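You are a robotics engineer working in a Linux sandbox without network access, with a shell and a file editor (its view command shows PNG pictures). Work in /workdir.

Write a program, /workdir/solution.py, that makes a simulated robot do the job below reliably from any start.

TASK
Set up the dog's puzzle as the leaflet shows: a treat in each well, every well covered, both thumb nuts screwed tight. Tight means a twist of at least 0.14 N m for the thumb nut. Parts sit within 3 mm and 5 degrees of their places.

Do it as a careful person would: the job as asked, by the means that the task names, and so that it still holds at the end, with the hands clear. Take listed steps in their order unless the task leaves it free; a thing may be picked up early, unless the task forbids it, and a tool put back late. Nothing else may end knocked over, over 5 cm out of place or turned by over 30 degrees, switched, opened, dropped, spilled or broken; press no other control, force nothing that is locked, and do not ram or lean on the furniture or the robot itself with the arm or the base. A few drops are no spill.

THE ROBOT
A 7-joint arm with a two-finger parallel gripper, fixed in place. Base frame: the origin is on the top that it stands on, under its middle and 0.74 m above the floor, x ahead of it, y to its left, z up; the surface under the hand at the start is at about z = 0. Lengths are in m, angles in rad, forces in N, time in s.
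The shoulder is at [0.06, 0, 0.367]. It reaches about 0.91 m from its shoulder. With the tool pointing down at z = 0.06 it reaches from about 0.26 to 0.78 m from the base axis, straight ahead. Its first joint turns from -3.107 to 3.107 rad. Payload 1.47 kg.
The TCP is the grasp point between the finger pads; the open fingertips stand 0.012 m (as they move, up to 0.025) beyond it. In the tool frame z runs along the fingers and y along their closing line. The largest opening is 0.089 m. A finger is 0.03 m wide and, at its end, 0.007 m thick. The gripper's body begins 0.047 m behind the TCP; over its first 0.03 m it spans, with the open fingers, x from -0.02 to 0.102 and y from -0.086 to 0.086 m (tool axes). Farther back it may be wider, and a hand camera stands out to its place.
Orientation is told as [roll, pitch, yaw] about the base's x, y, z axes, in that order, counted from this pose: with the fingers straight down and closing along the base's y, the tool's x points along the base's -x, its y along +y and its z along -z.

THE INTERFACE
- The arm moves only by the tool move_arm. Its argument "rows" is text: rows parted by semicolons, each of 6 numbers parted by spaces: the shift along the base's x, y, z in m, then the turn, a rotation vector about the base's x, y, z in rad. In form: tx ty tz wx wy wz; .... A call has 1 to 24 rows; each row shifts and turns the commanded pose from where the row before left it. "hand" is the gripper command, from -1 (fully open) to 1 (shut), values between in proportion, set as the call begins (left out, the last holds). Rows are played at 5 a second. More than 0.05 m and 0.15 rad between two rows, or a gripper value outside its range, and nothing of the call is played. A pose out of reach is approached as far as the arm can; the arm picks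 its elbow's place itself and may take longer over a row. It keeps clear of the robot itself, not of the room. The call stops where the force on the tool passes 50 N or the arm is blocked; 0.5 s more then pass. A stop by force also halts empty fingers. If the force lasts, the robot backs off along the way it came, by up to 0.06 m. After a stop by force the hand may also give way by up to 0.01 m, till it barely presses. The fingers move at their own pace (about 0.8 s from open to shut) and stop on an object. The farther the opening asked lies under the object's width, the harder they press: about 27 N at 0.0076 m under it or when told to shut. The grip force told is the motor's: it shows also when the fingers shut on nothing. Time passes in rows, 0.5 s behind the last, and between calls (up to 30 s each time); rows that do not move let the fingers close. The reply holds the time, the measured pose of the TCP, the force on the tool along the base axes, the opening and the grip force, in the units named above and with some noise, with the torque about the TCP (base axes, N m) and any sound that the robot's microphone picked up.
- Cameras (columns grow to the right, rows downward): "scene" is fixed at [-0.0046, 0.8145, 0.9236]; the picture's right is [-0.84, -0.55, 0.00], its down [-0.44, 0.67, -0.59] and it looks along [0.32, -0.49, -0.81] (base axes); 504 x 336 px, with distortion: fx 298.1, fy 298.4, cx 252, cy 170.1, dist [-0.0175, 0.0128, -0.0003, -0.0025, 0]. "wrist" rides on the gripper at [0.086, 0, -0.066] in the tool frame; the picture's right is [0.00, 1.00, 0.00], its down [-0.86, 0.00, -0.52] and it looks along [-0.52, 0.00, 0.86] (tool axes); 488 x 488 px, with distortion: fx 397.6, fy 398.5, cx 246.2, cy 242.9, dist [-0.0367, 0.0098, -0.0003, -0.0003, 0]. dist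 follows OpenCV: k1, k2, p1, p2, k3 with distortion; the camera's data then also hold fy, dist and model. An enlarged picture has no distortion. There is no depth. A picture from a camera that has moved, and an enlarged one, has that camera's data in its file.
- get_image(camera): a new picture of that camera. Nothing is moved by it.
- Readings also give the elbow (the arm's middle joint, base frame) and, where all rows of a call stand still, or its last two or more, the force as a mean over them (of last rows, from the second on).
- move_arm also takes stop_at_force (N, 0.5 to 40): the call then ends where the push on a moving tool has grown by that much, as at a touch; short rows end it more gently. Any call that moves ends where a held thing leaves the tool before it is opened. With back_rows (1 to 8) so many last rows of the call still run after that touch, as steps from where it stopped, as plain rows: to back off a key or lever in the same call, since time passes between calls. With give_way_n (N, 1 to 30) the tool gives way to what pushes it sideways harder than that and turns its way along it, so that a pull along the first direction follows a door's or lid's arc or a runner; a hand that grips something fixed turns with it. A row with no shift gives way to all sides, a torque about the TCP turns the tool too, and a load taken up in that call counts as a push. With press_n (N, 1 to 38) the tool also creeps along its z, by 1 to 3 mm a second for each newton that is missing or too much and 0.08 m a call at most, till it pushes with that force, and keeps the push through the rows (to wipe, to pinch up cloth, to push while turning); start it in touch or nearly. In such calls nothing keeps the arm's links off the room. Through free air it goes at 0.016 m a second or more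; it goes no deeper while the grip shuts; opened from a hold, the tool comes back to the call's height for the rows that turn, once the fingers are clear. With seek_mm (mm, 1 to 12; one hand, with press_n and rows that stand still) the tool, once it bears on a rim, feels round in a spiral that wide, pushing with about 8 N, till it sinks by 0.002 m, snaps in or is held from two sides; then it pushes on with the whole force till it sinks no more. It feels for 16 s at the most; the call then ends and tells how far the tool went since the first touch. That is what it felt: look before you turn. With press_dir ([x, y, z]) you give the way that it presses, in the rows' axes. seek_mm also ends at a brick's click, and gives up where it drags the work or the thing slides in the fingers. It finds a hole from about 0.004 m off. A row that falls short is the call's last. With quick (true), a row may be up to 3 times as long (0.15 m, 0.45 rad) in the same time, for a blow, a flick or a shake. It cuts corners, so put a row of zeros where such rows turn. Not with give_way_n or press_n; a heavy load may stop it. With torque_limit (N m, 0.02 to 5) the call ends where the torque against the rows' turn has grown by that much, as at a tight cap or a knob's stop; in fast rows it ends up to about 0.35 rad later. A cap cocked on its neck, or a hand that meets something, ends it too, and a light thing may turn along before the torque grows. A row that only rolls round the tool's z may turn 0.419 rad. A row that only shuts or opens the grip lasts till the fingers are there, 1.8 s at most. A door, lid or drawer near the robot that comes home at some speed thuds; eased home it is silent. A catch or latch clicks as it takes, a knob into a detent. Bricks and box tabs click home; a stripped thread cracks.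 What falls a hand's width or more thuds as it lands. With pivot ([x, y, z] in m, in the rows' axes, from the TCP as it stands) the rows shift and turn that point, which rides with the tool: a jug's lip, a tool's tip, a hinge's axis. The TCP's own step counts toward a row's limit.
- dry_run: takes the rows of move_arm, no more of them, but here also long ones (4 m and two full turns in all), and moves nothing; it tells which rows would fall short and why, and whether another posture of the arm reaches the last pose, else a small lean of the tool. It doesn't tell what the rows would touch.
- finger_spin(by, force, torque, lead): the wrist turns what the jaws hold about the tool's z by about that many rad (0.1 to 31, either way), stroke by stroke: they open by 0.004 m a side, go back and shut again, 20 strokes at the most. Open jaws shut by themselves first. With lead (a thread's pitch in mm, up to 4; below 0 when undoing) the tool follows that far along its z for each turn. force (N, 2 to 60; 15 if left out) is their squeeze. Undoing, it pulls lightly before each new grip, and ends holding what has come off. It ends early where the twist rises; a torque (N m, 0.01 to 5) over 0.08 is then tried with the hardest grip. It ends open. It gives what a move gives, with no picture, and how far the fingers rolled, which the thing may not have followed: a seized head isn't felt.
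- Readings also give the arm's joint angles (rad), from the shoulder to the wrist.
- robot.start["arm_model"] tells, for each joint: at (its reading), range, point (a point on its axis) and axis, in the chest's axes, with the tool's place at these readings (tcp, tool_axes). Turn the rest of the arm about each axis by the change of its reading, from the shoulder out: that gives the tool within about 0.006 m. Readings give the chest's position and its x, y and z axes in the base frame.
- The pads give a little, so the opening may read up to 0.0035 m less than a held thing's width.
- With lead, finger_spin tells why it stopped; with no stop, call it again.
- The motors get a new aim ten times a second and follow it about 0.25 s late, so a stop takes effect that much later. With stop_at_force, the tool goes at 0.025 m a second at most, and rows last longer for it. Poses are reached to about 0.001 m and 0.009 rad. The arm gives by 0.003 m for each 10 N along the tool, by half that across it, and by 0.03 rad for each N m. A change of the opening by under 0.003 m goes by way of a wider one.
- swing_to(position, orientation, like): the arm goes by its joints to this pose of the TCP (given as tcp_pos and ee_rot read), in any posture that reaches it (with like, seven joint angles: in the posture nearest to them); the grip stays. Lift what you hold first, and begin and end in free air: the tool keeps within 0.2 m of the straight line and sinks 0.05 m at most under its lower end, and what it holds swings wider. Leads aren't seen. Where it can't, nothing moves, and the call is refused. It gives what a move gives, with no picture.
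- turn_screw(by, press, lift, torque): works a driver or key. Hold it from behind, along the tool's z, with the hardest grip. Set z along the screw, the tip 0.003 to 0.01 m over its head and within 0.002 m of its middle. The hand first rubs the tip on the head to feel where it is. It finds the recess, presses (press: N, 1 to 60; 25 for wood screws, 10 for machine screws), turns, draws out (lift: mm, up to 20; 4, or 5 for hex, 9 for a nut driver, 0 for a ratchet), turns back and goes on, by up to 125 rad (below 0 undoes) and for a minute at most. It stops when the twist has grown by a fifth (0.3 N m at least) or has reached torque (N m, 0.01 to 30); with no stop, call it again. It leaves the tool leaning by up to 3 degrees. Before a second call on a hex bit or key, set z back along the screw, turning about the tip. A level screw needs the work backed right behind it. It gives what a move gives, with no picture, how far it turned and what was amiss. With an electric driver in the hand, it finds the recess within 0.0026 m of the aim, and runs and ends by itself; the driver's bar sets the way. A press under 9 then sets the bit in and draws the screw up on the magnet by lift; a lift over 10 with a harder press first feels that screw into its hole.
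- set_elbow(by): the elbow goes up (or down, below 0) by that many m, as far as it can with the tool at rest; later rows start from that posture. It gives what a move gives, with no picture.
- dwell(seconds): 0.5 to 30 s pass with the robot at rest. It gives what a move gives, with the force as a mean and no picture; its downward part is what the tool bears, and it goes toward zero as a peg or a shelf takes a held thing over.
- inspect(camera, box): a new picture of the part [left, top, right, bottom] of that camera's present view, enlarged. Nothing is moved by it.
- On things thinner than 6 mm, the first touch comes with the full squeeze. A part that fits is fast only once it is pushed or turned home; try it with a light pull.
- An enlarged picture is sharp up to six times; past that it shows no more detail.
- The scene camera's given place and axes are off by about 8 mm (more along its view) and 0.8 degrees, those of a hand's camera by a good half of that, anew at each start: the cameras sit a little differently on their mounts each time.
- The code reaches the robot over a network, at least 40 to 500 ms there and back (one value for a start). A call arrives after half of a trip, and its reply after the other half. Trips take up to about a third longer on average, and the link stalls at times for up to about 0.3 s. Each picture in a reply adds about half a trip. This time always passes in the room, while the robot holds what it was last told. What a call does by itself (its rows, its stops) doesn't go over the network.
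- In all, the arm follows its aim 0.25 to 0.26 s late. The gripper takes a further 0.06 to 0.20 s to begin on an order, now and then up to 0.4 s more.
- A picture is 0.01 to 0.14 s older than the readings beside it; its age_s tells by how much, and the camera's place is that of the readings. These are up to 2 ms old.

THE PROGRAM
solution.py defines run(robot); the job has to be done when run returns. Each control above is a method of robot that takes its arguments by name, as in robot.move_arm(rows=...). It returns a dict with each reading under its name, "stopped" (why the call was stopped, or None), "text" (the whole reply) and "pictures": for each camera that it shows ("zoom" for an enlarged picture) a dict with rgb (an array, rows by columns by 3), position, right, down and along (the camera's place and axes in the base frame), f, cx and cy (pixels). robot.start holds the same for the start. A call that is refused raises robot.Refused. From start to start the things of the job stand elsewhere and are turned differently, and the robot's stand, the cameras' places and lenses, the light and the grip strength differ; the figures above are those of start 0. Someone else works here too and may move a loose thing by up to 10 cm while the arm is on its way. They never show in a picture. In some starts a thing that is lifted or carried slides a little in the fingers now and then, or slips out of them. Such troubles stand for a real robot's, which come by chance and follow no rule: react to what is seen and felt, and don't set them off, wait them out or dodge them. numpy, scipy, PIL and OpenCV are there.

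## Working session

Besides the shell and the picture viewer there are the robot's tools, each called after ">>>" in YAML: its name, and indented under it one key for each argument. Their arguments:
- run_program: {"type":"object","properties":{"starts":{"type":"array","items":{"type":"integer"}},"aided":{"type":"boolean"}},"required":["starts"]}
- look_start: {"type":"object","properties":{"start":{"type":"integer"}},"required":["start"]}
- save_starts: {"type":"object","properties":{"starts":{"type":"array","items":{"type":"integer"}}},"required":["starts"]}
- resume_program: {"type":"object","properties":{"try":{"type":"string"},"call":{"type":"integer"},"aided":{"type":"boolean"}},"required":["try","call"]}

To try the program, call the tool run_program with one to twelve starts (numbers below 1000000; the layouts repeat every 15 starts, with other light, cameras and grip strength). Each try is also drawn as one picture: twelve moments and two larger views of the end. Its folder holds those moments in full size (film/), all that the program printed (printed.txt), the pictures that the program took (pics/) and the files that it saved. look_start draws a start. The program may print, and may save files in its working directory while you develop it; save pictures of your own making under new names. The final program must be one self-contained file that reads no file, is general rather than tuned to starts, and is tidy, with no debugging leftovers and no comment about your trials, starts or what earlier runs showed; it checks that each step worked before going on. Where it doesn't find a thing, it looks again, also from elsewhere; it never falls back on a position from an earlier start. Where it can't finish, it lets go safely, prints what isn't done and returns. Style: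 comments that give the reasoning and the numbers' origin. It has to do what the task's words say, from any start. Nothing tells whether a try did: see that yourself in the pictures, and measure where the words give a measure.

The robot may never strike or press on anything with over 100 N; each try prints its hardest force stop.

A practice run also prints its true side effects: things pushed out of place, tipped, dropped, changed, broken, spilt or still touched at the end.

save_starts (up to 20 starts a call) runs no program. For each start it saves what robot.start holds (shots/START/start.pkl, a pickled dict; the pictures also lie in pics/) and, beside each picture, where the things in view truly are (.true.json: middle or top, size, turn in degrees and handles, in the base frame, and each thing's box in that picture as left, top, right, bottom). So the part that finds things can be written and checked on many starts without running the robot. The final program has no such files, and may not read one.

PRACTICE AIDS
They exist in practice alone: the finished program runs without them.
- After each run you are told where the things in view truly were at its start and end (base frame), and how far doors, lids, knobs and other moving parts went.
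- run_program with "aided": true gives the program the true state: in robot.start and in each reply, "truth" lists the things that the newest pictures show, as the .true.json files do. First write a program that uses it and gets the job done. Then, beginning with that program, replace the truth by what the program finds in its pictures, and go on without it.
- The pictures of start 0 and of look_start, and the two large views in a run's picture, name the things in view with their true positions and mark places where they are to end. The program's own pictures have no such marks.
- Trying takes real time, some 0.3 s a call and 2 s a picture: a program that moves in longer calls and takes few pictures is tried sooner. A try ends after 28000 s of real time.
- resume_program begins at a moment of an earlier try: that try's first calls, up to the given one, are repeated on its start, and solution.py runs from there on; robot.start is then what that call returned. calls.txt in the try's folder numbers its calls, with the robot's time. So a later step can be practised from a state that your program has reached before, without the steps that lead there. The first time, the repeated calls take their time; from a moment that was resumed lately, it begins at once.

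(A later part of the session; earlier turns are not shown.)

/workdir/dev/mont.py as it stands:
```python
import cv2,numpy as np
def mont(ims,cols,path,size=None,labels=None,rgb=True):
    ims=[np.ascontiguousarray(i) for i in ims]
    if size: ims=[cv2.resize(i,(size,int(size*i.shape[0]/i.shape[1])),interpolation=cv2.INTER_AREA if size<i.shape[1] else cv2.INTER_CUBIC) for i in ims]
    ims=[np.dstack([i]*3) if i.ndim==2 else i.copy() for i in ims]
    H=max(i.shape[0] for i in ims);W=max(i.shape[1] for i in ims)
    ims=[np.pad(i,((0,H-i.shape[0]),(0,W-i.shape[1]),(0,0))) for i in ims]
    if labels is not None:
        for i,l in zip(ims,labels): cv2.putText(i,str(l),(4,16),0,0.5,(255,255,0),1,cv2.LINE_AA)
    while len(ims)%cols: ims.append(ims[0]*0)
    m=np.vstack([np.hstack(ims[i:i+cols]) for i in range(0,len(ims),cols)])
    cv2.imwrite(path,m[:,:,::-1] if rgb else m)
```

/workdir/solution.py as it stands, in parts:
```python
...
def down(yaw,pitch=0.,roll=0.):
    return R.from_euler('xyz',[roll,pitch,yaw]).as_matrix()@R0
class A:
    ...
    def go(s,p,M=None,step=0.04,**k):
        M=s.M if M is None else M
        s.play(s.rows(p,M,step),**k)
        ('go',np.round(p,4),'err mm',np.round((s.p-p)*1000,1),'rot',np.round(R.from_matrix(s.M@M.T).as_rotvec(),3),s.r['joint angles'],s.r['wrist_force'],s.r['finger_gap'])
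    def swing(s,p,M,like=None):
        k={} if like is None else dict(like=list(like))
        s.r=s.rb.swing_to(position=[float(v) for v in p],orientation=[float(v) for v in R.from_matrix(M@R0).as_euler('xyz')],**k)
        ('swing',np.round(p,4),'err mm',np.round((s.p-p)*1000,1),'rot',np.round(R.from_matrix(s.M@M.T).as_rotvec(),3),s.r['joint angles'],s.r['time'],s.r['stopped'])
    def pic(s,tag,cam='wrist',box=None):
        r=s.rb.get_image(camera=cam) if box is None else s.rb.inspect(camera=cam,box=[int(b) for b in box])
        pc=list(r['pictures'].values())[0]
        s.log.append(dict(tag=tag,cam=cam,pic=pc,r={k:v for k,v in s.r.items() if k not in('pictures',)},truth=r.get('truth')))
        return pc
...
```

```bash
mkdir -p /workdir/src; cd /workdir
cat > src/1_geometry.py <<'EOF'
"""Sets up the dog's puzzle in the order of its leaflet.

The leaflet's steps: a treat into each of the five wells; a slider in at the middle of the
channel and along to the left; the other one along to the right; the bone block between them;
a swing cover onto each stud; a thumb nut onto each stud, screwed tight.

Everything is found with the hand's camera, by fitting models of the parts to its pictures.
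Lengths are in m, angles in rad and forces in N; a pose is a 4 x 4 matrix.
"""
import itertools
from dataclasses import dataclass

import cv2
import numpy as np
from scipy import ndimage
from scipy.spatial.transform import Rotation


class Setback(Exception):
    """A step did not work; it can be tried again."""


class Stuck(Exception):
    """The job cannot be taken further."""


# ------------------------------------------------------------------------------------ poses

def pose(place=(0, 0, 0), yaw=0.0, lean=0.0, roll=0.0):
    result = np.eye(4)
    result[:3, :3] = Rotation.from_euler("xyz", [roll, lean, yaw]).as_matrix()
    result[:3, 3] = place
    return result


DOWN = np.diag([-1.0, 1.0, -1.0, 1.0])  # the tool's axes when ee_rot reads zero


def tool_pose(place, yaw, lean=0.0, roll=0.0):
    """The lean is about the fingers' closing line; above zero it raises the camera's side."""
    return pose(place, yaw, lean, roll) @ DOWN


def twist(six):
    """The pose made of a shift and a rotation vector."""
    result = pose(six[:3])
    result[:3, :3] = Rotation.from_rotvec(six[3:]).as_matrix()
    return result


def inverse(frame):
    return np.linalg.inv(frame)


def moved(frame, points):
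    return np.asarray(points) @ frame[:3, :3].T + frame[:3, 3]


def raised(frame, height):
    return pose((0, 0, height)) @ frame


def backed(tool, distance):
    """The tool pose drawn back along its fingers."""
    return tool @ pose((0, 0, -distance))


def turn_between(first, second):
    return Rotation.from_matrix(second[:3, :3] @ first[:3, :3].T).as_rotvec()


def apart(first, second):
    """The horizontal distance between two poses."""
    return np.linalg.norm(first[:2, 3] - second[:2, 3])


def yaw_of(frame):
    return np.arctan2(frame[1, 0], frame[0, 0])


def tilt_of(frame):
    return np.arccos(np.clip(frame[2, 2], -1, 1))


def wrap(angle, period=2 * np.pi):
    return (angle + period / 2) % period - period / 2


# ----------------------------------------------------------------------------------- shapes
# The sizes of the board, the parts and the leaflet were measured in enlarged pictures taken
# from several sides. A solid is the convex hull of its corners.

def disc(radius, z, x=0.0, y=0.0, corners=32):
    angles = np.linspace(0, 2 * np.pi, corners, endpoint=False)
    return np.c_[x + radius * np.cos(angles), y + radius * np.sin(angles), np.full(corners, z)]


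def turned(profile, x=0.0, y=0.0, corners=32):
    """A round solid from its (radius, height) pairs."""
    return np.vstack([disc(radius, z, x, y, corners) for radius, z in profile])


def cuboid(xs, ys, zs):
    return np.array(list(itertools.product(xs, ys, zs)), float)


def knob(foot, top):
    return turned([(0.012, foot), (0.012, top - 0.0025), (0.0095, top)])


def bone(half_length, half_width, radius, waist, foot, top):
    """A bar with two round lobes at either end."""
    profile = [(radius, foot), (radius, top - 0.002), (radius - 0.002, top)]
    return [cuboid((-half_length, half_length), (-waist, waist), (foot, top - 0.001))] + [
        turned(profile, i * half_length, j * half_width, 16) for i in (-1, 1) for j in (-1, 1)]


@dataclass(eq=False)
class Kind:
    """A kind of part. Its frame lies in the middle of its foot, under the place to grip."""
    name: str
    base: list        # solids that the fingers stay above
    handle: list      # solids that the fingers take
    round: bool       # whether the handle can be taken from any side
    symmetry: float   # the turn after which it looks the same; 0 for any turn
    tip: float        # the fingertips' height over its foot when it is taken for fitting
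    hue: tuple        # in degrees, once the picture is balanced on the table's green
    saturation: float  # the least

    def __post_init__(self):
        self.solids = self.base + self.handle
        self.corners = np.vstack(self.solids)
        self.height = self.corners[:, 2].max()
        self.handle_foot = min(solid[:, 2].min() for solid in self.handle)

    def width(self, direction):
        """The handle's width along a direction given in the part's own frame."""
        return np.ptp(np.vstack(self.handle) @ direction)


# A treat is taken by its upper half, so that it hangs into the well before it is let go.
TREAT = Kind("treat", [], bone(0.0133, 0.0049, 0.0056, 0.0057, 0, 0.016),
             False, np.pi, 0.007, (11, 30), 0.36)
# On the slider and the block the fingertips stay over the channel's lips, 10.6 mm high.
SLIDER = Kind("slider", [np.vstack([cuboid((-0.031, 0.031), (-0.0265, 0.0265), (0, 0.0045)),
                                    cuboid((-0.0275, 0.0275), (-0.030, 0.030), (0, 0.0045))])],
              [knob(0.0045, 0.027)], True, np.pi, 0.0125, (195, 240), 0.25)
BLOCK = Kind("bone block", [cuboid((-0.033, 0.033), (-0.030, 0.030), (0, 0.009))],
             bone(0.019, 0.006, 0.0066, 0.007, 0.009, 0.031), False, np.pi, 0.014, (42, 58), 0.6)
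COVER_ARM = 0.065  # from the cover's knob to its eye
COVER = Kind("swing cover", [turned([(0.030, 0), (0.030, 0.007)]),
                             turned([(0.015, 0), (0.015, 0.007)], COVER_ARM),
                             cuboid((0.025, 0.058), (-0.011, 0.011), (0, 0.007))],
             [knob(0.007, 0.029)], True, 2 * np.pi, 0.011, (17, 33), 0.42)
NUT = Kind("thumb nut", [], [turned([(0.015, 0), (0.015, 0.014), (0.013, 0.016)])],
           True, 0, 0.003, (-15, 12), 0.36)
KINDS = (TREAT, SLIDER, BLOCK, COVER, NUT)


@dataclass(eq=False)
class Thing:
    kind: Kind
    pose: np.ndarray
    match: float = 1.0  # how well its model covered its patch of colour, 0 to 1


# The board's frame is on the table under its middle: x runs along the channel, to the right as
# the leaflet draws it, and y towards the studs.
BOARD_X, BOARD_Y = 0.130, 0.085
DECK = 0.0315        # the level of the wells' rims, on which all covers lie
RAIL = 0.0421        # the top of the channel's rails and lips
RAIL_BACK = -0.001   # where the rails' half of the board ends
CHANNEL_Y, CHANNEL_END, CHANNEL_HALF = -0.043, 0.100, 0.031
LIP_START, LIP_HALF = 0.034, 0.0257
WELL_RADIUS, WELL_FLOOR = 0.0243, 0.010
WELLS = [(-0.068, CHANNEL_Y), (0.0, CHANNEL_Y), (0.068, CHANNEL_Y), (-0.040, 0.042), (0.040, 0.042)]
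STUDS = [(-0.105, 0.042), (0.105, 0.042)]
STUD_SHOULDER, STUD_TOP = 0.0395, 0.0498

BOARD_SOLIDS = [
    cuboid((-BOARD_X, BOARD_X), (-BOARD_Y, BOARD_Y), (0, DECK)),
    cuboid((-BOARD_X, BOARD_X), (-BOARD_Y, CHANNEL_Y - LIP_HALF), (DECK, RAIL)),
    cuboid((-BOARD_X, BOARD_X), (CHANNEL_Y + LIP_HALF, RAIL_BACK), (DECK, RAIL)),
    cuboid((-BOARD_X, -CHANNEL_END), (-BOARD_Y, RAIL_BACK), (DECK, RAIL)),
    cuboid((CHANNEL_END, BOARD_X), (-BOARD_Y, RAIL_BACK), (DECK, RAIL)),
] + [turned([(0.006, DECK), (0.006, STUD_SHOULDER), (0.003, STUD_TOP)], x, y, 8) for x, y in STUDS]


def along_edges(segments, spacing):
    """Points along straight edges, with the edges' directions."""
    points, directions = [], []
    for start, end in np.asarray(segments, float):
        length = np.linalg.norm(end - start)
        count = int(np.ceil(length / spacing))
        points.append(start + np.outer((np.arange(count) + 0.5) / count, end - start))
        directions.append(np.tile((end - start) / length, (count, 1)))
    return np.vstack(points), np.vstack(directions)


def board_edges():
    """The edges that show from above: the wells' rims, the outline and the channel."""
    segments = [((-BOARD_X, y, z), (BOARD_X, y, z))
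                for y, z in ((BOARD_Y, DECK), (RAIL_BACK, RAIL), (-BOARD_Y, RAIL))]
    for x, y in WELLS:
        rim = disc(WELL_RADIUS, DECK, x, y, 48)
        segments += zip(rim, np.roll(rim, -1, axis=0))
    for side in (-1, 1):
        x, end = side * BOARD_X, side * CHANNEL_END
        segments += [((x, 0.012, DECK), (x, BOARD_Y, DECK)),
                     ((x, -BOARD_Y, RAIL), (x, RAIL_BACK, RAIL)),
                     ((end, CHANNEL_Y - LIP_HALF, RAIL), (end, CHANNEL_Y + LIP_HALF, RAIL))]
        segments += [((side * LIP_START, y, RAIL), (end, y, RAIL))
                     for y in (CHANNEL_Y - LIP_HALF, CHANNEL_Y + LIP_HALF)]
    return along_edges(segments, 0.004)


BOARD_EDGES = board_edges()

# The leaflet's frame is in the middle of its front edge on the table, with y to its back. Its
# sheet leans back by 30 degrees over a flat foot; LEAFLET_SHEET has y up the sheet.
LEAFLET_HALF, LEAFLET_LENGTH, LEAFLET_DEPTH = 0.210, 0.306, 0.193
LEAFLET_SHEET = pose(roll=np.radians(60))


@dataclass(eq=False)
class Slot:
    """A place on the board, in its frame, where the leaflet wants a part."""
    name: str
    kind: Kind
    pose: np.ndarray
    filled: bool = False


def leaflet_steps():
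    sides = (("left", -1), ("right", 1))
    names = ("front left", "front middle", "front right", "back left", "back right")
    return ([Slot(f"treat in the {name} well", TREAT, pose((x, y, WELL_FLOOR)))
             for name, (x, y) in zip(names, WELLS)]
            + [Slot(f"{name} slider", SLIDER, pose((*WELLS[1 + side], DECK))) for name, side in sides]
            + [Slot("bone block", BLOCK, pose((*WELLS[1], DECK)))]
            + [Slot(f"{name} swing cover", COVER, pose((*well, DECK), np.pi * (side < 0)))
               for (name, side), well in zip(sides, WELLS[3:])]
            + [Slot(f"{name} thumb nut", NUT, pose((*stud, STUD_SHOULDER)))
               for (name, _), stud in zip(sides, STUDS)])


# ------------------------------------------------------------------------------ robot's shape
SHOULDER = np.array([0.06, 0.0, 0.367])
FULL_GAP = 0.0888
FINGER_HALF = 0.015
CAMERA_PLACE = np.array([0.086, 0.0, -0.066])  # in the tool's frame
CAMERA_AXIS = np.array([-0.5176, 0.0, 0.8557])
STRAIGHT_DOWN = 0.544  # the lean at which the camera looks straight down


def tip_reach(gap):
    """How far the fingertips stand beyond the TCP, as felt by touching the table."""
    return np.interp(gap, [0, 0.022, 0.034, 0.045, 0.067, FULL_GAP],
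                     [0.0246, 0.0252, 0.0247, 0.0238, 0.0196, 0.0123])


def finger_solids(gap):
    """Both fingers in the tool's frame: the thin end, the thick part and the links."""
    tip, half = tip_reach(gap), gap / 2
    steps = ((0.007, tip - 0.017, tip), (0.016, -0.030, tip - 0.017),
             (0.026, -0.047, -0.030), (0.042, -0.090, -0.047))
    return [cuboid((-FINGER_HALF, FINGER_HALF), (side * half, side * (half + thick)), (top, end))
            for side in (-1, 1) for thick, top, end in steps]


HAND_SOLIDS = [
    cuboid((-0.021, 0.021), (-0.052, 0.052), (-0.080, -0.047)),  # the body's front
    cuboid((-0.036, 0.036), (-0.052, 0.052), (-0.135, -0.080)),  # the body's back
    cuboid((-0.064, -0.036), (-0.020, 0.020), (-0.135, -0.078)),  # the box on its side
    cuboid((0.066, 0.104), (-0.014, 0.014), (-0.088, -0.047)),  # the camera
    cuboid((0.036, 0.075), (-0.006, 0.006), (-0.115, -0.075)),  # the camera's stalk
]
STAND_SOLIDS = [
    cuboid((-0.155, 0.130), (-0.130, 0.225), (0.070, 0.100)),  # the plate under the arm
    cuboid((-0.105, 0.105), (-0.105, 0.105), (0.0, 0.070)),  # its foot
    cuboid((0.0, 0.120), (-0.060, 0.060), (0.100, 0.430)),  # the arm's column
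    cuboid((-0.165, -0.075), (0.125, 0.215), (0.100, 1.5)),  # the mast
]

EOF
cat > src/2_vision.py <<'EOF'

# ----------------------------------------------------------------------------------- vision
TABLE_GREEN = np.array([0.82, 1.0, 0.80])  # the table's colour in neutral light
WOOD_HUE = (30, 44)


class Camera:
    """What is learnt about the hand's camera during the job."""

    def __init__(self, start):
        given = camera_pose(start["pictures"]["wrist"])
        self.given_mount = inverse(reading_pose(start)) @ given
        self.error = np.eye(4)  # from its given pose to its true one
        self.gains = np.ones(3)

    @property
    def mount(self):
        return self.given_mount @ self.error

    def balance(self, views):
        """Takes out the colour cast, by the table that fills much of these views."""
        pixels = np.vstack([view.rgb[::4, ::4].reshape(-1, 3) for view in views]).astype(float)
        red, green, blue = pixels.T
        table = pixels[(green > 0.545 * (red + blue)) & (green > 0.98 * red) & (green > 50)]
        if len(table):
            colour = np.median(table, axis=0)
            self.gains = TABLE_GREEN / colour * colour[1]
        for view in views:
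            view.develop()


def reading_pose(reply):
    roll, pitch, yaw = reply["ee_rot"]
    return tool_pose(reply["tcp_pos"], yaw, pitch, roll)


def camera_pose(picture):
    result = pose(picture["position"])
    axes = np.array([picture["right"], picture["down"], picture["along"]]).T
    result[:3, :3] = Rotation.from_matrix(axes).as_matrix()
    return result


class View:
    """One picture of the hand's camera."""

    def __init__(self, picture, camera, gap):
        self.camera, self.gap = camera, gap
        self.rgb = np.asarray(picture["rgb"])
        self.shape = self.rgb.shape[:2]
        self.given = camera_pose(picture)
        self.tool = self.given @ inverse(camera.given_mount)
        self.focal = np.array([picture["f"], picture.get("fy", picture["f"])])
        # cx and cy count from the picture's corner, array indices from a pixel's middle.
        self.centre = np.array([picture["cx"], picture["cy"]]) - 0.5
        self.dist = np.array(picture.get("dist", np.zeros(5)), float)
        self.develop()

    def develop(self):
        smooth = cv2.GaussianBlur((self.rgb * self.camera.gains).astype(np.float32), (0, 0), 0.8)
        hue, self.saturation, self.value = cv2.split(cv2.cvtColor(smooth, cv2.COLOR_RGB2HSV))
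        self.hue = (hue + 90) % 360 - 90
        red, green, blue = cv2.split(smooth)
        self.table = (green > 0.545 * (red + blue) + 1) & (np.abs(red - blue) < 0.2 * green)
        # Shares of colour ignore shadows; the offsets keep the grain of dark pixels down.
        self.chroma = smooth / (smooth.sum(axis=2, keepdims=True) + 20)
        self.log = np.log(smooth + 10)

    @property
    def pose(self):
        return self.given @ self.camera.error

    def pixels(self, points):
        """Where points given in the camera's frame show."""
        x, y = np.clip(points[:, :2] / np.maximum(points[:, 2:], 0.005), -3, 3).T
        k1, k2, p1, p2, k3 = self.dist
        r2 = np.minimum(x * x + y * y, 1.5)  # beyond the picture the lens model does not hold
        radial = 1 + r2 * (k1 + r2 * (k2 + r2 * k3))
        bent = np.c_[x * radial + 2 * p1 * x * y + p2 * (r2 + 2 * x * x),
                     y * radial + 2 * p2 * x * y + p1 * (r2 + 2 * y * y)]
        return bent * self.focal + self.centre

    def project(self, points):
        return self.pixels(moved(inverse(self.pose), points))

    def on_level(self, pixels, z):
        """The points at height z that these pixels show."""
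        flat = (np.reshape(pixels, (-1, 1, 2)) - self.centre) / self.focal
        flat = cv2.undistortPoints(flat, np.eye(3), self.dist)[:, 0]
        rays = np.c_[flat, np.ones(len(flat))] @ self.pose[:3, :3].T
        eye = self.pose[:3, 3]
        return eye + rays * ((z - eye[2]) / np.minimum(rays[:, 2:], -0.05))

    def read(self, layer, pixels, outside=0):
        """A layer's values at these pixels."""
        columns, rows = np.round(pixels).astype(int).T
        inside = (rows >= 0) & (rows < self.shape[0]) & (columns >= 0) & (columns < self.shape[1])
        return np.where(inside, layer[rows * inside, columns * inside], outside)

    def paint(self, solids, frame=np.eye(4), grow=0):
        """The pixels that these solids cover, with a rim of so many more."""
        mask = np.zeros(self.shape, np.uint8)
        to_camera = inverse(self.pose) @ frame
        for solid in solids:
            corners = moved(to_camera, solid)
            if corners[:, 2].max() > 0.02:
                hull = cv2.convexHull(np.round(self.pixels(corners) * 8).astype(np.int32))
                cv2.fillConvexPoly(mask, hull, 1, shift=3)
        return grown(mask, grow)

    def fingers(self, grow=5):
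        return self.paint(finger_solids(self.gap), self.tool, grow)

    def coloured(self, hue, saturation):
        return ((self.hue > hue[0]) & (self.hue < hue[1]) & (self.saturation > saturation)
                & (self.value > 14))

    def table_top(self):
        """The table with whatever stands on it: the hull of its green."""
        green = cv2.erode(self.table.astype(np.uint8), np.ones((5, 5), np.uint8))
        _, labels, stats, _ = cv2.connectedComponentsWithStats(green)
        areas = stats[1:, cv2.CC_STAT_AREA]
        mask = np.zeros(self.shape, np.uint8)
        if len(areas) and areas.max() > 500:
            large = np.isin(labels, 1 + np.flatnonzero(areas > 0.05 * areas.max()))
            cv2.fillConvexPoly(mask, cv2.convexHull(cv2.findNonZero(large.astype(np.uint8))), 1)
        return grown(mask, 4)


def grown(mask, by):
    kernel = cv2.getStructuringElement(cv2.MORPH_ELLIPSE, (2 * by + 1, 2 * by + 1))
    return cv2.dilate(mask.astype(np.uint8), kernel) > 0


def patches(mask, least):
    """The connected patches of a mask, the largest first, without thin fringes of colour."""
    opened = cv2.morphologyEx(mask.astype(np.uint8), cv2.MORPH_OPEN, np.ones((3, 3), np.uint8))
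    _, labels, stats, _ = cv2.connectedComponentsWithStats(opened)
    areas = stats[1:, cv2.CC_STAT_AREA]
    return [labels == 1 + index for index in np.argsort(-areas) if areas[index] >= least]


def centroid(mask):
    moments = cv2.moments(mask.astype(np.uint8), binaryImage=True)
    return np.array([moments["m10"], moments["m01"]]) / max(moments["m00"], 1)


def outline(view, solids, to_camera):
    """Points on the outline of joined solids, with directions that run round it clockwise."""
    seen = [view.pixels(moved(to_camera, solid)).astype(np.float32) for solid in solids]
    orders = [cv2.convexHull(pixels, returnPoints=False).ravel() for pixels in seen]
    points, directions = [], []
    for index, (solid, order) in enumerate(zip(solids, orders)):
        spots, ways = along_edges(list(zip(solid[order], solid[np.roll(order, -1)])), 0.002)
        pixels = view.pixels(moved(to_camera, spots))
        free = np.ones(len(spots), bool)
        for other in range(len(solids)):
            if other != index:
                hull = seen[other][orders[other]]
                free &= [cv2.pointPolygonTest(hull, tuple(pixel), True) < -1.5 for pixel in pixels]
        points.append(spots[free])
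        directions.append(ways[free])
    return np.vstack(points), np.vstack(directions)


class Sight:
    """A model's edges as looked for in one view, leaving out the hidden pixels."""

    def __init__(self, view, hidden):
        self.view, self.hidden = view, hidden

    def edges(self, to_camera):
        return BOARD_EDGES

    def contrast(self, pixels):
        """How strong an edge is between each two samples across the model's edge."""
        return np.linalg.norm(self.steps(self.view.log, pixels), axis=-1)

    @staticmethod
    def samples(layer, pixels):
        pixels = pixels.astype(np.float32)
        return cv2.remap(layer, pixels[..., 0], pixels[..., 1], cv2.INTER_LINEAR,
                         borderMode=cv2.BORDER_REPLICATE)

    def steps(self, layer, pixels):
        values = self.samples(layer, pixels)
        return values[:, 8:] - values[:, :-8]

    def match(self, to_camera, reach):
        """Searches across the edges for their image, as far as reach (m) to either side.

        Gives the model's points, the pixels found for them, the normals there, and which
        of the points have a clear edge.
        """
        view = self.view
        points, directions = self.edges(to_camera)
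        near = moved(to_camera, points)
        pixels = view.pixels(near)
        along = view.pixels(moved(to_camera, points + 1e-4 * directions)) - pixels
        along /= np.linalg.norm(along, axis=1, keepdims=True) + 1e-12
        normals = np.c_[along[:, 1], -along[:, 0]]
        shown = (near[:, 2] > 0.03) & ~view.read(self.hidden, pixels, True).astype(bool)
        shown &= np.all((pixels > 3) & (pixels < np.array(view.shape[::-1]) - 4), axis=1)
        points, pixels, normals = points[shown], pixels[shown], normals[shown]
        if not len(points):
            return points, pixels, normals, np.zeros(0, bool)
        span = max(2.5, reach * view.focal[0] / np.median(near[shown, 2]))
        offsets = np.arange(-span - 1, span + 1.01, 0.25)  # a step spans 8 samples, or 2 pixels
        strength = self.contrast(pixels[:, None] + offsets[:, None] * normals[:, None])
        offsets = offsets[4:-4]
        # Among edges of like strength the nearest is the likeliest.
        best = (strength * (1 - 0.4 * (offsets / span) ** 2)).argmax(axis=1)
        found = pixels + offsets[best, None] * normals
        clear = (strength[np.arange(len(best)), best] > 0.06) & (best > 0) & (best < len(offsets) - 1)
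        return points, found, normals, clear & ~view.read(self.hidden, found, True).astype(bool)


class PartSight(Sight):
    """A part's outline, which is where its own colour ends."""

    def __init__(self, view, hidden, kind):
        super().__init__(view, hidden)
        self.kind = kind
        self.colour = None

    def edges(self, to_camera):
        view = self.view
        if self.colour is None:
            own = view.paint(self.kind.solids, view.pose @ to_camera) & ~self.hidden
            own &= view.coloured(self.kind.hue, self.kind.saturation)
            self.colour = np.median(view.chroma[own], axis=0) if own.any() else np.full(3, np.nan)
        return outline(view, self.kind.solids, to_camera)

    def contrast(self, pixels):
        unlike = np.linalg.norm(self.samples(self.view.chroma, pixels) - self.colour, axis=-1)
        return np.nan_to_num(4 * (unlike[:, 8:] - unlike[:, :-8]))


@dataclass
class Fit:
    values: np.ndarray
    share: float    # of the edge points in view that lie on an edge in the picture
    misfit: float   # their mean distance from it, in pixels, each counted as 2 at the most


def refine(sights, to_camera, spread, reaches):
    """Fits values so that the edges of to_camera(values, view) fall on those in the views.

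    The values start at zero and are held to it by their spread. Each round searches less far.
    """
    spread = np.asarray(spread, float)
    values, errors, total = np.zeros(len(spread)), np.zeros(0), 0
    for reach in reaches:
        matches = [sight.match(to_camera(values, sight.view), reach) for sight in sights]
        total = sum(len(clear) for *_, clear in matches)

        def distances(trial):
            return np.concatenate([
                ((sight.view.pixels(moved(to_camera(trial, sight.view), points[clear]))
                  - found[clear]) * normals[clear]).sum(axis=1)
                for sight, (points, found, normals, clear) in zip(sights, matches)])

        scale = max(0.6, 500 * reach)  # pixels; matches further off than this count little
        for _ in range(4):
            errors = distances(values)
            slopes = np.array([(distances(values + 1e-5 * unit) - errors) / 1e-5
                               for unit in np.eye(len(values))])
            # Neighbouring points err alike, so each counts as if it were off by 2 pixels.
            weights = 1 / (1 + (errors / scale) ** 2) / 2.0 ** 2
            values = values - np.linalg.solve(
                (slopes * weights) @ slopes.T + np.diag(spread ** -2),
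                (slopes * weights) @ errors + values / spread ** 2)
        errors = np.abs(distances(values))
    total = max(total, 12)  # a handful of points proves nothing
    return Fit(values, (errors < 1.3).sum() / total,
               (np.minimum(errors, 2).sum() + 2 * (total - len(errors))) / total)


def shifted(frame, values):
    """A frame after a shift along the base's axes and a turn about its own origin."""
    result = twist(np.r_[0, 0, 0, values[3:6]]) @ frame
    result[:3, 3] = frame[:3, 3] + values[:3]
    return result


def fit_pose(sights, guess, spread, reaches):
    """Refines a pose in the base frame; spread holds for its shift and its turn."""
    fit = refine(sights, lambda values, view: inverse(view.pose) @ shifted(guess, values),
                 spread, reaches)
    return shifted(guess, fit.values), fit


FIXED = 1e-5  # the spread of a value that is known


def flat(shift, turn, height=FIXED):
    """The spread of a thing that lies level."""
    return [shift, shift, height, FIXED, FIXED, turn]


def rough_pose(view, patch, kind, z, hidden):
    """The level pose at height z in which a part best covers a patch."""
    middle = centroid(patch)
    height = z + kind.height / 3
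    start = view.on_level(middle, height)[0]
    best = Thing(kind, pose(start), 0.0)
    for yaw in np.arange(0, kind.symmetry, np.pi / 18) if kind.symmetry else [0.0]:
        frame = pose((*start[:2], z), yaw)
        for _ in range(2):
            drawn = view.paint(kind.solids, frame) & ~hidden
            if drawn.any():
                frame[:2, 3] += (start - view.on_level(centroid(drawn), height)[0])[:2]
        drawn = view.paint(kind.solids, frame) & ~hidden
        match = (drawn & patch).sum() / (drawn | patch).sum()
        if match > best.match:
            best = Thing(kind, frame, match)
    return best


def spot_parts(view, hidden):
    """The parts that lie on the table in this view, roughly placed."""
    hidden = hidden | view.fingers()
    allowed = view.table_top() & ~hidden
    things = []
    for kind in KINDS:
        for patch in patches(view.coloured(kind.hue, kind.saturation) & allowed, 25):
            place = view.on_level(centroid(patch), 0.01)[0]
            size = view.paint(kind.solids, pose((*place[:2], 0))).sum()
            if 0.3 * size < patch.sum() < 1.8 * size:
                thing = rough_pose(view, patch, kind, 0.0, hidden)
                thing.match *= min(1.0, patch.sum() / (0.7 * size))  # less if partly hidden
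                things.append(thing)
    return [thing for thing in things if thing.match > 0.3]


def board_patch(view, hidden):
    """The largest patch of wood on the table, or None."""
    wood = view.coloured(WOOD_HUE, 0.36) & view.table_top() & ~hidden
    found = patches(wood, 1500)
    return found[0] if found else None


def find_leaflet(views):
    """The leaflet's pose: where a sheet of paper stands behind a strip of bare table."""
    across = np.linspace(-0.195, 0.195, 9)
    up = np.linspace(0.015, 0.29, 6)
    sheet = moved(LEAFLET_SHEET, [(x, y, 0) for x in across for y in up])
    beside = moved(LEAFLET_SHEET, [(side * 0.232, y, 0) for side in (-1, 1) for y in up])
    before = np.array([(x, -0.018, 0) for x in np.linspace(-0.22, 0.22, 13)])
    layers = []
    for view in views:
        paper = (view.saturation < 0.17) & ~view.table & (view.value > 0.85 * table_value(view))
        # Closing the mask fills the drawings in.
        paper = cv2.morphologyEx(paper.astype(np.uint8), cv2.MORPH_CLOSE, np.ones((9, 9), np.uint8))
        seen = ~view.fingers()
        layers.append([cv2.GaussianBlur(((2.0 * mask - 1) * seen).astype(np.float32), (0, 0), 3)
                       for mask in (paper, view.table)])

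    def scores(trials):
        x, y, yaw = (column[:, None] for column in trials.T)
        total = np.zeros(len(trials))
        for points, layer, sign in ((sheet, 0, 1), (beside, 0, -1), (before, 1, 1.5)):
            placed = np.stack([x + np.cos(yaw) * points[:, 0] - np.sin(yaw) * points[:, 1],
                               y + np.sin(yaw) * points[:, 0] + np.cos(yaw) * points[:, 1],
                               0 * x + points[:, 2]], axis=-1).reshape(-1, 3)
            for view, both in zip(views, layers):
                votes = view.read(both[layer], view.project(placed))
                total += sign * votes.reshape(len(trials), -1).sum(axis=1)
        return total

    # It stands within the arm's reach and faces the robot, give or take 50 degrees.
    trials = np.array([(*around_shoulder(bearing, radius, 0)[:2], bearing - np.pi / 2 + facing)
                       for radius in np.arange(0.3, 0.85, 0.03)
                       for bearing in np.arange(-1.9, 1.9, 0.045 / radius)
                       for facing in np.arange(-0.9, 0.91, 0.15)])
    trials = trials[np.argsort(-scores(trials))[:25]]
    for step in (0.016, 0.008, 0.004, 0.002):
        moves = cuboid(*[(-1, 0, 1)] * 3) * (step, step, 4 * step)
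        trials = (trials[:, None] + moves).reshape(-1, 3)
        votes = scores(trials)
        trials = trials[np.argsort(-votes)[:25]]
    x, y, yaw = trials[0]
    return pose((x, y, 0), yaw), votes.max() / len(sheet)


def table_value(view):
    return np.median(view.value[view.table]) if view.table.any() else np.inf


def around_shoulder(bearing, radius, z):
    return np.array([SHOULDER[0] + radius * np.cos(bearing), radius * np.sin(bearing), z])


def bearing_of(place):
    return np.arctan2(place[1], place[0] - SHOULDER[0])


def radius_of(place):
    return np.hypot(place[0] - SHOULDER[0], place[1])

EOF
cat > src/3_motion.py <<'EOF'

# ----------------------------------------------------------------------------------- motion
# The last joint is in the middle of its range when the camera is on the hand's far side, and at
# its end 3.05 rad from there. This "swivel" is kept within less, as the elbow shifts it a little.
MOST_SWIVEL = 2.7
# Upper arm and forearm add up to 0.649 m; some bend is kept.
MOST_STRETCH = 0.643


def to_polar(tool):
    """A tool pose as bearing, radius, height, swivel, lean and roll."""
    roll, lean, yaw = Rotation.from_matrix((tool @ DOWN)[:3, :3]).as_euler("xyz")
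    place = tool[:3, 3]
    bearing = bearing_of(place)
    return np.array([bearing, radius_of(place), place[2], wrap(yaw - bearing - np.pi), lean, roll])


def from_polar(polar):
    bearing, radius, z, swivel, lean, roll = polar
    return tool_pose(around_shoulder(bearing, radius, z), bearing + np.pi + swivel, lean, roll)


def swivel_of(tool):
    return to_polar(tool)[3]


def wrist_of(tool):
    """The wrist lies 0.247 m behind the TCP and 0.076 m to the side, towards the shoulder."""
    behind = backed(tool, 0.247)[:3, 3]
    inward = SHOULDER - behind
    inward -= tool[:3, 2] * (inward @ tool[:3, 2])
    return behind + 0.076 * inward / np.linalg.norm(inward)


def within_reach(tool):
    return np.linalg.norm(wrist_of(tool) - SHOULDER) < MOST_STRETCH


def box_points(solids, spacing):
    """Points over the faces of the solids' bounding boxes."""
    points = []
    for solid in solids:
        low, high = solid.min(axis=0), solid.max(axis=0)
        grid = cuboid(*[np.linspace(a, b, int(np.ceil((b - a) / spacing)) + 1) for a, b in zip(low, high)])
        points.append(grid[np.any(np.isclose(grid, low) | np.isclose(grid, high), axis=1)])
    return np.vstack(points)


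def hand_points(gap, load=None):
    """The hand's surface in the tool's frame, with that of a thing that it holds."""
    points = [box_points(finger_solids(gap), 0.012), box_points(HAND_SOLIDS, 0.022)]
    if load:
        points += [moved(load.pose, solid) for solid in load.kind.solids]
    return np.vstack(points)


class Obstacles:
    """Boxes to keep clear of, each with a margin of its own."""

    def __init__(self):
        self.boxes = []

    def add(self, solids, frame, margin):
        for solid in solids:
            low, high = solid.min(axis=0), solid.max(axis=0)
            self.boxes.append((inverse(frame @ pose((low + high) / 2)), (high - low) / 2, margin))

    def distance(self, points, radii=0.0):
        """The least room between balls at these points and the boxes, up to 0.05 m."""
        middle = points.mean(axis=0)
        extent = np.linalg.norm(points - middle, axis=1).max() + np.max(radii)
        least = 0.05
        for to_box, half, margin in self.boxes:
            if np.linalg.norm(np.maximum(np.abs(moved(to_box, middle)) - half, 0)) < extent + 0.07:
                beyond = np.abs(moved(to_box, points)) - half
                gaps = np.linalg.norm(np.maximum(beyond, 0), axis=1) + np.minimum(beyond.max(axis=1), 0)
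                least = min(least, (gaps - radii).min() - margin)
        return least

    def clearance(self, tool, hand):
        """The room left round the hand, the wrist and the forearm's lower end."""
        wrist = wrist_of(tool)
        forearm = SHOULDER + (0, 0, 0.1) - wrist  # the elbow is above the shoulder
        balls = [backed(tool, back)[:3, 3] for back in (0.16, 0.20, 0.24, 0.27)]
        balls += [wrist, wrist + 0.25 * forearm * (radius_of(wrist) > 0.3)]
        return min(self.distance(moved(tool, hand)), self.distance(np.array(balls), 0.052))


def eased(start, end, length, turn):
    """Steps from start to end that begin and end gently and keep within a row's limits."""
    count = int(np.ceil(1.5 * max(length / 0.045, turn / 0.135))) + 1
    shares = np.arange(1, count + 1) / count
    return [start + (end - start) * share for share in shares ** 2 * (3 - 2 * shares)]


def polar_path(corners):
    """Tool poses along legs that are straight in polar terms, so that they go round the robot."""
    path = []
    for start, end in zip(corners, corners[1:]):
        change = np.abs(end - start)
        length = np.linalg.norm([change[0] * max(start[1], end[1]), change[1], change[2]])
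        turn = np.linalg.norm([end[0] + end[3] - start[0] - start[3], change[4], change[5]])
        if length > 1e-4 or turn > 1e-3:
            path += [from_polar(polar) for polar in eased(start, end, length, turn)]
    return path


def straight_path(start, end, step):
    """Tool poses on the straight line, at most step apart."""
    shift, turn = end[:3, 3] - start[:3, 3], turn_between(start, end)
    count = int(max(1, np.ceil(np.linalg.norm(shift) / step), np.ceil(np.linalg.norm(turn) / 0.1)))
    return [shifted(start, np.r_[shift, turn] * (index + 1) / count) for index in range(count)]


def as_rows(start, path):
    rows = [np.r_[end[:3, 3] - begin[:3, 3], turn_between(begin, end)]
            for begin, end in zip([start] + path, path)]
    return "; ".join(" ".join(f"{number:.6f}" for number in row) for row in rows)


class Arm:
    """Moves the arm to absolute poses.

    Rows count from the commanded pose, which the robot does not tell. The joints go in steps
    of 0.1 degrees, so the measured pose scatters round it by half a millimetre. It is therefore
    followed here by adding up the rows, and drawn to the running mean of the readings.
    """

    def __init__(self, robot):
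        self.robot = robot
        self.take(robot.start)

    def take(self, reply):
        """Starts afresh from a reading, after a call that chose its own way."""
        self.reply = reply
        self.aim = self.tool
        self.readings = 1
        return reply

    @property
    def tool(self):
        return reading_pose(self.reply)

    @property
    def gap(self):
        return self.reply["finger_gap"]

    @property
    def polar(self):
        """The commanded pose; near the last joint's ends its reading tells the swivel's side."""
        polar = to_polar(self.aim)
        if abs(polar[3]) > 2.0 and polar[3] * self.reply["joint angles"][6] > 0:
            polar[3] -= 2 * np.pi * np.sign(polar[3])
        return polar

    def follow(self, path, **options):
        """Plays a path; gives the reason if it was cut short."""
        for first in range(0, len(path), 24):
            part = path[first:first + 24]
            self.reply = self.robot.move_arm(rows=as_rows(self.aim, part), **options)
            options.pop("hand", None)
            stopped = self.reply["stopped"]
            error = np.r_[self.tool[:3, 3] - part[-1][:3, 3], turn_between(part[-1], self.tool)]
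            if stopped and "as far along as the tool got" in stopped:
                self.aim = nearest_on([self.aim] + part, self.tool[:3, 3])
            elif stopped or np.linalg.norm(error[:3]) > 0.004 or np.linalg.norm(error[3:]) > 0.03:
                self.take(self.reply)
                stopped = stopped or "the arm fell short"
            else:
                self.readings = min(self.readings + 1, 6)
                self.aim = shifted(part[-1], error / self.readings)
            if stopped:
                return stopped
        return None

    def line(self, goal, step=0.02, **options):
        return self.follow(straight_path(self.aim, goal, step), **options)

    def touch(self, goal, force=3.0, step=0.001):
        """Creeps towards the goal; tells whether something was met on the way."""
        stopped = self.line(goal, step, stop_at_force=force)
        if stopped and "as much as was asked" not in stopped:
            raise Setback(stopped)
        return bool(stopped)

    def grip(self, gap):
        """Sets the fingers' opening; at zero they take hold with their full force."""
        hand = float(np.clip(1 - 2 * gap / FULL_GAP, -1, 1))
        self.reply = self.robot.move_arm(rows="0 0 0 0 0 0", hand=hand)

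    def can_follow(self, path):
        """Asks the robot, which knows its own body and its joints' ends."""
        picked = np.unique(np.linspace(0, len(path) - 1, 24).round().astype(int))
        reply = self.robot.dry_run(rows=as_rows(self.aim, [path[index] for index in picked]))
        return "fall short" not in reply["text"]

    def routes(self, goal, obstacles, hand):
        """The clear ways to a pose, the lowest and most direct first."""
        start, end = self.polar, to_polar(goal)
        # A way may be as tight as its ends are, but no tighter.
        least = min(0.004, obstacles.clearance(self.aim, hand), obstacles.clearance(goal, hand)) - 0.001
        ways = [[start, end]]
        for height, radius in itertools.product((0, 0.11, 0.14, 0.18, 0.25, 0.36), (None, 0.6, 0.4)):
            ups = [start.copy(), end.copy()]
            for corner in ups:
                corner[2] = max(start[2], end[2], height)
            if radius is None:
                ways.append([start, *ups, end])
                continue
            # Turn where there is room: drawn in from the leaflet, or out from the stand.
            for corner in ups:
                corner[1] = np.clip(corner[1], 0.33, radius)
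            ways.append([start, *ups, end])
            ways.append([start, np.r_[start[:2], ups[0][2], start[3:]], *ups,
                         np.r_[end[:2], ups[1][2], end[3:]], end])
        for corners in ways:
            path = polar_path(corners) or [goal]
            if all(within_reach(tool) and obstacles.clearance(tool, hand) >= least for tool in path):
                yield path

    def travel(self, goal, obstacles, hand, then=(), **options):
        """Goes to a pose if the poses to follow can be reached from it; tells whether it did."""
        for path in itertools.islice(self.routes(goal, obstacles, hand), 3):
            if self.can_follow(path + list(then)):
                # Two rows at rest let the arm settle before a picture is taken.
                stopped = self.follow(path + [goal] * 2, **options)
                if stopped:
                    raise Setback(stopped)
                return True
        return False


def nearest_on(path, place):
    """The pose on a path that is nearest to a place."""
    fine = [tool for start, end in zip(path, path[1:]) for tool in straight_path(start, end, 0.0001)]
    return min([path[0]] + fine, key=lambda tool: np.linalg.norm(tool[:3, 3] - place))

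EOF
cat > dev/hooks.py <<'EOF'

# ---- dev hooks
import pickle as _pk, time as _tm, traceback as _tb
_LOG=[]
_real_run=run
class _Spy:
    def __init__(s,rb): s._rb=rb; s.start=rb.start; s.Refused=rb.Refused; s.last=rb.start
    def __getattr__(s,n):
        f=getattr(s._rb,n)
        def g(**k):
            r=f(**k)
            import sys
            st=[]; fr=sys._getframe(1)
            while fr and len(st)<5: st.append(fr.f_code.co_name); fr=fr.f_back
            if 'tcp_pos' in r: s.last=r
            _LOG.append(dict(n=len(_LOG)+1,call=n,args=k,stack=st,reply=r,gap=s.last['finger_gap']))
            return r
        return g
def run(robot):
    np.set_printoptions(precision=1,suppress=True,linewidth=160)
    try: _real_run(_Spy(robot))
    except Exception: print(_tb.format_exc()[-900:])
    finally: _pk.dump(dict(start=robot.start,log=_LOG,notes=_NOTES),open('log.pkl','wb'))
_NOTES=[]
def note(*a): _NOTES.append((len(_LOG),)+a)
EOF
cat > mk.sh <<'EOF'
#!/bin/bash
cd /workdir
if [ "$1" = dev ]; then cat src/*.py $2 dev/hooks.py > solution.py; else cat src/*.py | grep -v '^ *note(' > solution.py; fi
python3 -m py_compile solution.py
EOF
chmod +x mk.sh
cat > dev/e7.py <<'EOF'
def run(robot):
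    arm=Arm(robot); s=arm.polar
    up=s.copy(); up[2]+=0.06
    inn=np.r_[s[0],0.4,0.46,s[3:]]
    home=np.r_[s[0],0.4,0.46,0,0,0]
    note(arm.follow(polar_path([s,up,inn,home])),arm.reply['joint angles'])
    bs=np.linspace(-1.5,1.5,5)*(-1 if s[0]>0 else 1)
    for b in bs:
        note(arm.follow(polar_path([arm.polar,np.array([b,0.39,0.5,0,0.58,0])])+[from_polar([b,0.39,0.5,0,0.58,0])]*2),arm.reply['joint angles'])
        robot.get_image(camera='wrist')
EOF
./mk.sh dev dev/e7.py
```

```text
(no output)
```

>>> run_program:
  starts: [0,5,6,11,12]
  aided: true

```text
start 0: the program ran to its end; ended at 29 s after 12 calls; force stops 0; side effects: none; picture: runs/012_start0/film.png
truly, at the start (base frame, m): puzzle board middle [0.3, 0.297, 0.025], turned -89.0 degrees; bone treat middle [0.223, 0.683, 0.008], turned 106.0 degrees; bone treat middle [0.155, 0.23, 0.008], turned 106.0 degrees; bone treat middle [0.222, 0.552, 0.012], turned 90.0 degrees; bone treat middle [0.157, 0.383, 0.008], turned -61.0 degrees; bone treat middle [0.144, 0.493, 0.008], turned 103.0 degrees; puzzle slider middle [0.449, -0.118, 0.014], turned 28.0 degrees; swing cover middle [0.179, -0.131, 0.015], turned 22.0 degrees; puzzle slider middle [0.212, 0.048, 0.014], turned 122.0 degrees; swing cover middle [0.411, 0.042, 0.015], turned 57.0 degrees; bone block middle [0.463, 0.222, 0.016], turned -95.0 degrees; thumb nut middle [0.418, 0.679, 0.008], turned -134.0 degrees; thumb nut middle [0.476, 0.461, 0.008], turned -92.0 degrees
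truly, at the end (base frame, m): puzzle board middle [0.3, 0.297, 0.025], turned -89.0 degrees; bone treat middle [0.223, 0.683, 0.008], turned 106.0 degrees; bone treat middle [0.155, 0.23, 0.008], turned 106.0 degrees; bone treat middle [0.222, 0.552, 0.012], turned 90.0 degrees; bone treat middle [0.157, 0.383, 0.008], turned -61.0 degrees; bone treat middle [0.144, 0.493, 0.008], turned 103.0 degrees; puzzle slider middle [0.449, -0.118, 0.014], turned 28.0 degrees; swing cover middle [0.179, -0.131, 0.015], turned 22.0 degrees; puzzle slider middle [0.212, 0.048, 0.014], turned 122.0 degrees; swing cover middle [0.411, 0.042, 0.015], turned 57.0 degrees; bone block middle [0.463, 0.222, 0.016], turned -95.0 degrees; thumb nut middle [0.418, 0.679, 0.008], turned -134.0 degrees; thumb nut middle [0.476, 0.461, 0.008], turned -92.0 degrees

start 5: the program ran to its end; ended at 28 s after 12 calls; force stops 0; side effects: none; picture: runs/012_start5/film.png
truly, at the start (base frame, m): puzzle board middle [0.224, -0.267, 0.025], turned -167.0 degrees; bone treat middle [0.397, 0.136, 0.008], turned -110.0 degrees; bone treat middle [0.295, 0.092, 0.008], turned 9.0 degrees; bone treat middle [0.314, -0.001, 0.012], turned -95.0 degrees; bone treat middle [0.479, -0.131, 0.008], turned -11.0 degrees; puzzle slider middle [0.246, -0.504, 0.014], turned -60.0 degrees; swing cover middle [0.182, -0.774, 0.015], turned 140.0 degrees; puzzle slider middle [0.442, -0.229, 0.014], turned 26.0 degrees; swing cover middle [0.498, -0.631, 0.015], turned 30.0 degrees; bone block middle [0.385, -0.457, 0.016], turned -50.0 degrees; thumb nut middle [0.494, 0.05, 0.008], turned -98.0 degrees; thumb nut middle [0.489, 0.172, 0.008], turned 136.0 degrees; dog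 puzzle leaflet middle [0.624, -0.25, 0.133], turned -90.0 degrees; treat tray middle [0.305, -0.05, 0.005], turned -90.0 degrees
truly, at the end (base frame, m): puzzle board middle [0.224, -0.267, 0.025], turned -167.0 degrees; bone treat middle [0.397, 0.136, 0.008], turned -110.0 degrees; bone treat middle [0.295, 0.092, 0.008], turned 9.0 degrees; bone treat middle [0.314, -0.001, 0.012], turned -95.0 degrees; bone treat middle [0.479, -0.131, 0.008], turned -11.0 degrees; puzzle slider middle [0.246, -0.504, 0.014], turned -60.0 degrees; swing cover middle [0.182, -0.774, 0.015], turned 140.0 degrees; puzzle slider middle [0.442, -0.229, 0.014], turned 26.0 degrees; swing cover middle [0.498, -0.631, 0.015], turned 30.0 degrees; bone block middle [0.385, -0.457, 0.016], turned -50.0 degrees; thumb nut middle [0.494, 0.05, 0.008], turned -98.0 degrees; thumb nut middle [0.489, 0.172, 0.008], turned 136.0 degrees

start 6: the program ran to its end; ended at 26 s after 12 calls; force stops 0; side effects: none; picture: runs/012_start6/film.png
truly, at the start (base frame, m): puzzle board middle [0.539, -0.247, 0.025], turned -54.0 degrees; bone treat middle [0.364, 0.078, 0.012], turned -178.0 degrees; bone treat middle [0.493, 0.15, 0.008], turned 156.0 degrees; bone treat middle [0.214, 0.21, 0.008], turned 151.0 degrees; bone treat middle [0.418, 0.34, 0.008], turned 130.0 degrees; bone treat middle [0.443, 0.201, 0.008], turned -2.0 degrees; puzzle slider middle [0.751, -0.332, 0.014], turned 30.0 degrees; swing cover middle [0.647, -0.489, 0.015], turned -17.0 degrees; puzzle slider middle [0.516, 0.059, 0.014], turned 93.0 degrees; swing cover middle [0.63, -0.009, 0.015], turned -66.0 degrees; bone block middle [0.443, -0.003, 0.016], turned 38.0 degrees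; thumb nut middle [0.2, -0.118, 0.008], turned 1.0 degrees; thumb nut middle [0.294, -0.168, 0.008], turned 62.0 degrees
truly, at the end (base frame, m): puzzle board middle [0.539, -0.247, 0.025], turned -54.0 degrees; bone treat middle [0.364, 0.078, 0.012], turned -178.0 degrees; bone treat middle [0.493, 0.15, 0.008], turned 156.0 degrees; bone treat middle [0.214, 0.21, 0.008], turned 151.0 degrees; bone treat middle [0.418, 0.34, 0.008], turned 130.0 degrees; bone treat middle [0.443, 0.201, 0.008], turned -2.0 degrees; puzzle slider middle [0.751, -0.332, 0.014], turned 30.0 degrees; swing cover middle [0.647, -0.489, 0.015], turned -17.0 degrees; puzzle slider middle [0.516, 0.059, 0.014], turned 93.0 degrees; swing cover middle [0.63, -0.009, 0.015], turned -66.0 degrees; bone block middle [0.443, -0.003, 0.016], turned 38.0 degrees; thumb nut middle [0.2, -0.118, 0.008], turned 1.0 degrees; thumb nut middle [0.294, -0.168, 0.008], turned 62.0 degrees

start 11: the program ran to its end; ended at 27 s after 12 calls; force stops 0; side effects: none; picture: runs/012_start11/film.png
truly, at the start (base frame, m): puzzle board middle [0.436, 0.342, 0.025], turned 92.0 degrees; bone treat middle [0.093, 0.458, 0.008], turned 26.0 degrees; bone treat middle [0.127, 0.229, 0.012], turned 171.0 degrees; bone treat middle [0.27, 0.131, 0.008], turned 146.0 degrees; bone treat middle [0.274, 0.324, 0.008], turned -179.0 degrees; bone treat middle [0.284, 0.396, 0.008], turned 147.0 degrees; puzzle slider middle [0.595, 0.085, 0.014], turned 71.0 degrees; swing cover middle [0.738, 0.161, 0.015], turned -154.0 degrees; puzzle slider middle [0.624, 0.302, 0.014], turned 98.0 degrees; swing cover middle [0.729, 0.452, 0.015], turned -163.0 degrees; bone block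 middle [0.582, 0.43, 0.016], turned 75.0 degrees; thumb nut middle [-0.06, 0.365, 0.008], turned 126.0 degrees; thumb nut middle [0.155, 0.439, 0.008], turned 105.0 degrees; treat tray middle [0.104, 0.251, 0.005], turned 12.0 degrees; dog puzzle leaflet middle [0.377, 0.605, 0.133], turned -2.0 degrees
truly, at the end (base frame, m): puzzle board middle [0.436, 0.342, 0.025], turned 92.0 degrees; bone treat middle [0.093, 0.458, 0.008], turned 26.0 degrees; bone treat middle [0.127, 0.229, 0.012], turned 171.0 degrees; bone treat middle [0.27, 0.131, 0.008], turned 146.0 degrees; bone treat middle [0.274, 0.324, 0.008], turned -179.0 degrees; bone treat middle [0.284, 0.396, 0.008], turned 147.0 degrees; puzzle slider middle [0.595, 0.085, 0.014], turned 71.0 degrees; swing cover middle [0.738, 0.161, 0.015], turned -154.0 degrees; puzzle slider middle [0.624, 0.302, 0.014], turned 98.0 degrees; swing cover middle [0.729, 0.452, 0.015], turned -163.0 degrees; bone block middle [0.582, 0.43, 0.016], turned 75.0 degrees; thumb nut middle [-0.06, 0.365, 0.008], turned 126.0 degrees; thumb nut middle [0.155, 0.439, 0.008], turned 105.0 degrees

start 12: the program ran to its end; ended at 32 s after 12 calls; force stops 0; side effects: none; picture: runs/012_start12/film.png
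truly, at the start (base frame, m): puzzle board middle [0.443, -0.145, 0.025], turned 41.0 degrees; bone treat middle [0.294, 0.033, 0.012], turned 116.0 degrees; bone treat middle [0.368, 0.084, 0.008], turned 170.0 degrees; bone treat middle [0.176, -0.159, 0.008], turned 180.0 degrees; bone treat middle [0.291, -0.303, 0.008], turned 143.0 degrees; bone treat middle [0.179, 0.119, 0.008], turned -46.0 degrees; puzzle slider middle [0.496, -0.389, 0.014], turned 51.0 degrees; swing cover middle [0.572, -0.53, 0.015], turned -87.0 degrees; puzzle slider middle [0.605, -0.352, 0.014], turned 15.0 degrees; swing cover middle [0.755, -0.322, 0.015], turned 15.0 degrees; bone block middle [0.641, -0.189, 0.016], turned -165.0 degrees; thumb nut middle [0.419, 0.032, 0.008], turned -15.0 degrees; thumb nut middle [0.362, 0.162, 0.008], turned -52.0 degrees; dog puzzle leaflet middle [0.617, 0.056, 0.133], turned -45.0 degrees; treat tray middle [0.251, -0.032, 0.005], turned -45.0 degrees
truly, at the end (base frame, m): puzzle board middle [0.443, -0.145, 0.025], turned 41.0 degrees; bone treat middle [0.294, 0.033, 0.012], turned 116.0 degrees; bone treat middle [0.368, 0.084, 0.008], turned 170.0 degrees; bone treat middle [0.176, -0.159, 0.008], turned 180.0 degrees; bone treat middle [0.291, -0.303, 0.008], turned 143.0 degrees; bone treat middle [0.179, 0.119, 0.008], turned -46.0 degrees; puzzle slider middle [0.496, -0.389, 0.014], turned 51.0 degrees; swing cover middle [0.572, -0.53, 0.015], turned -87.0 degrees; puzzle slider middle [0.605, -0.352, 0.014], turned 15.0 degrees; swing cover middle [0.755, -0.322, 0.015], turned 15.0 degrees; bone block middle [0.641, -0.189, 0.016], turned -165.0 degrees; thumb nut middle [0.419, 0.032, 0.008], turned -15.0 degrees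; thumb nut middle [0.362, 0.162, 0.008], turned -52.0 degrees
```

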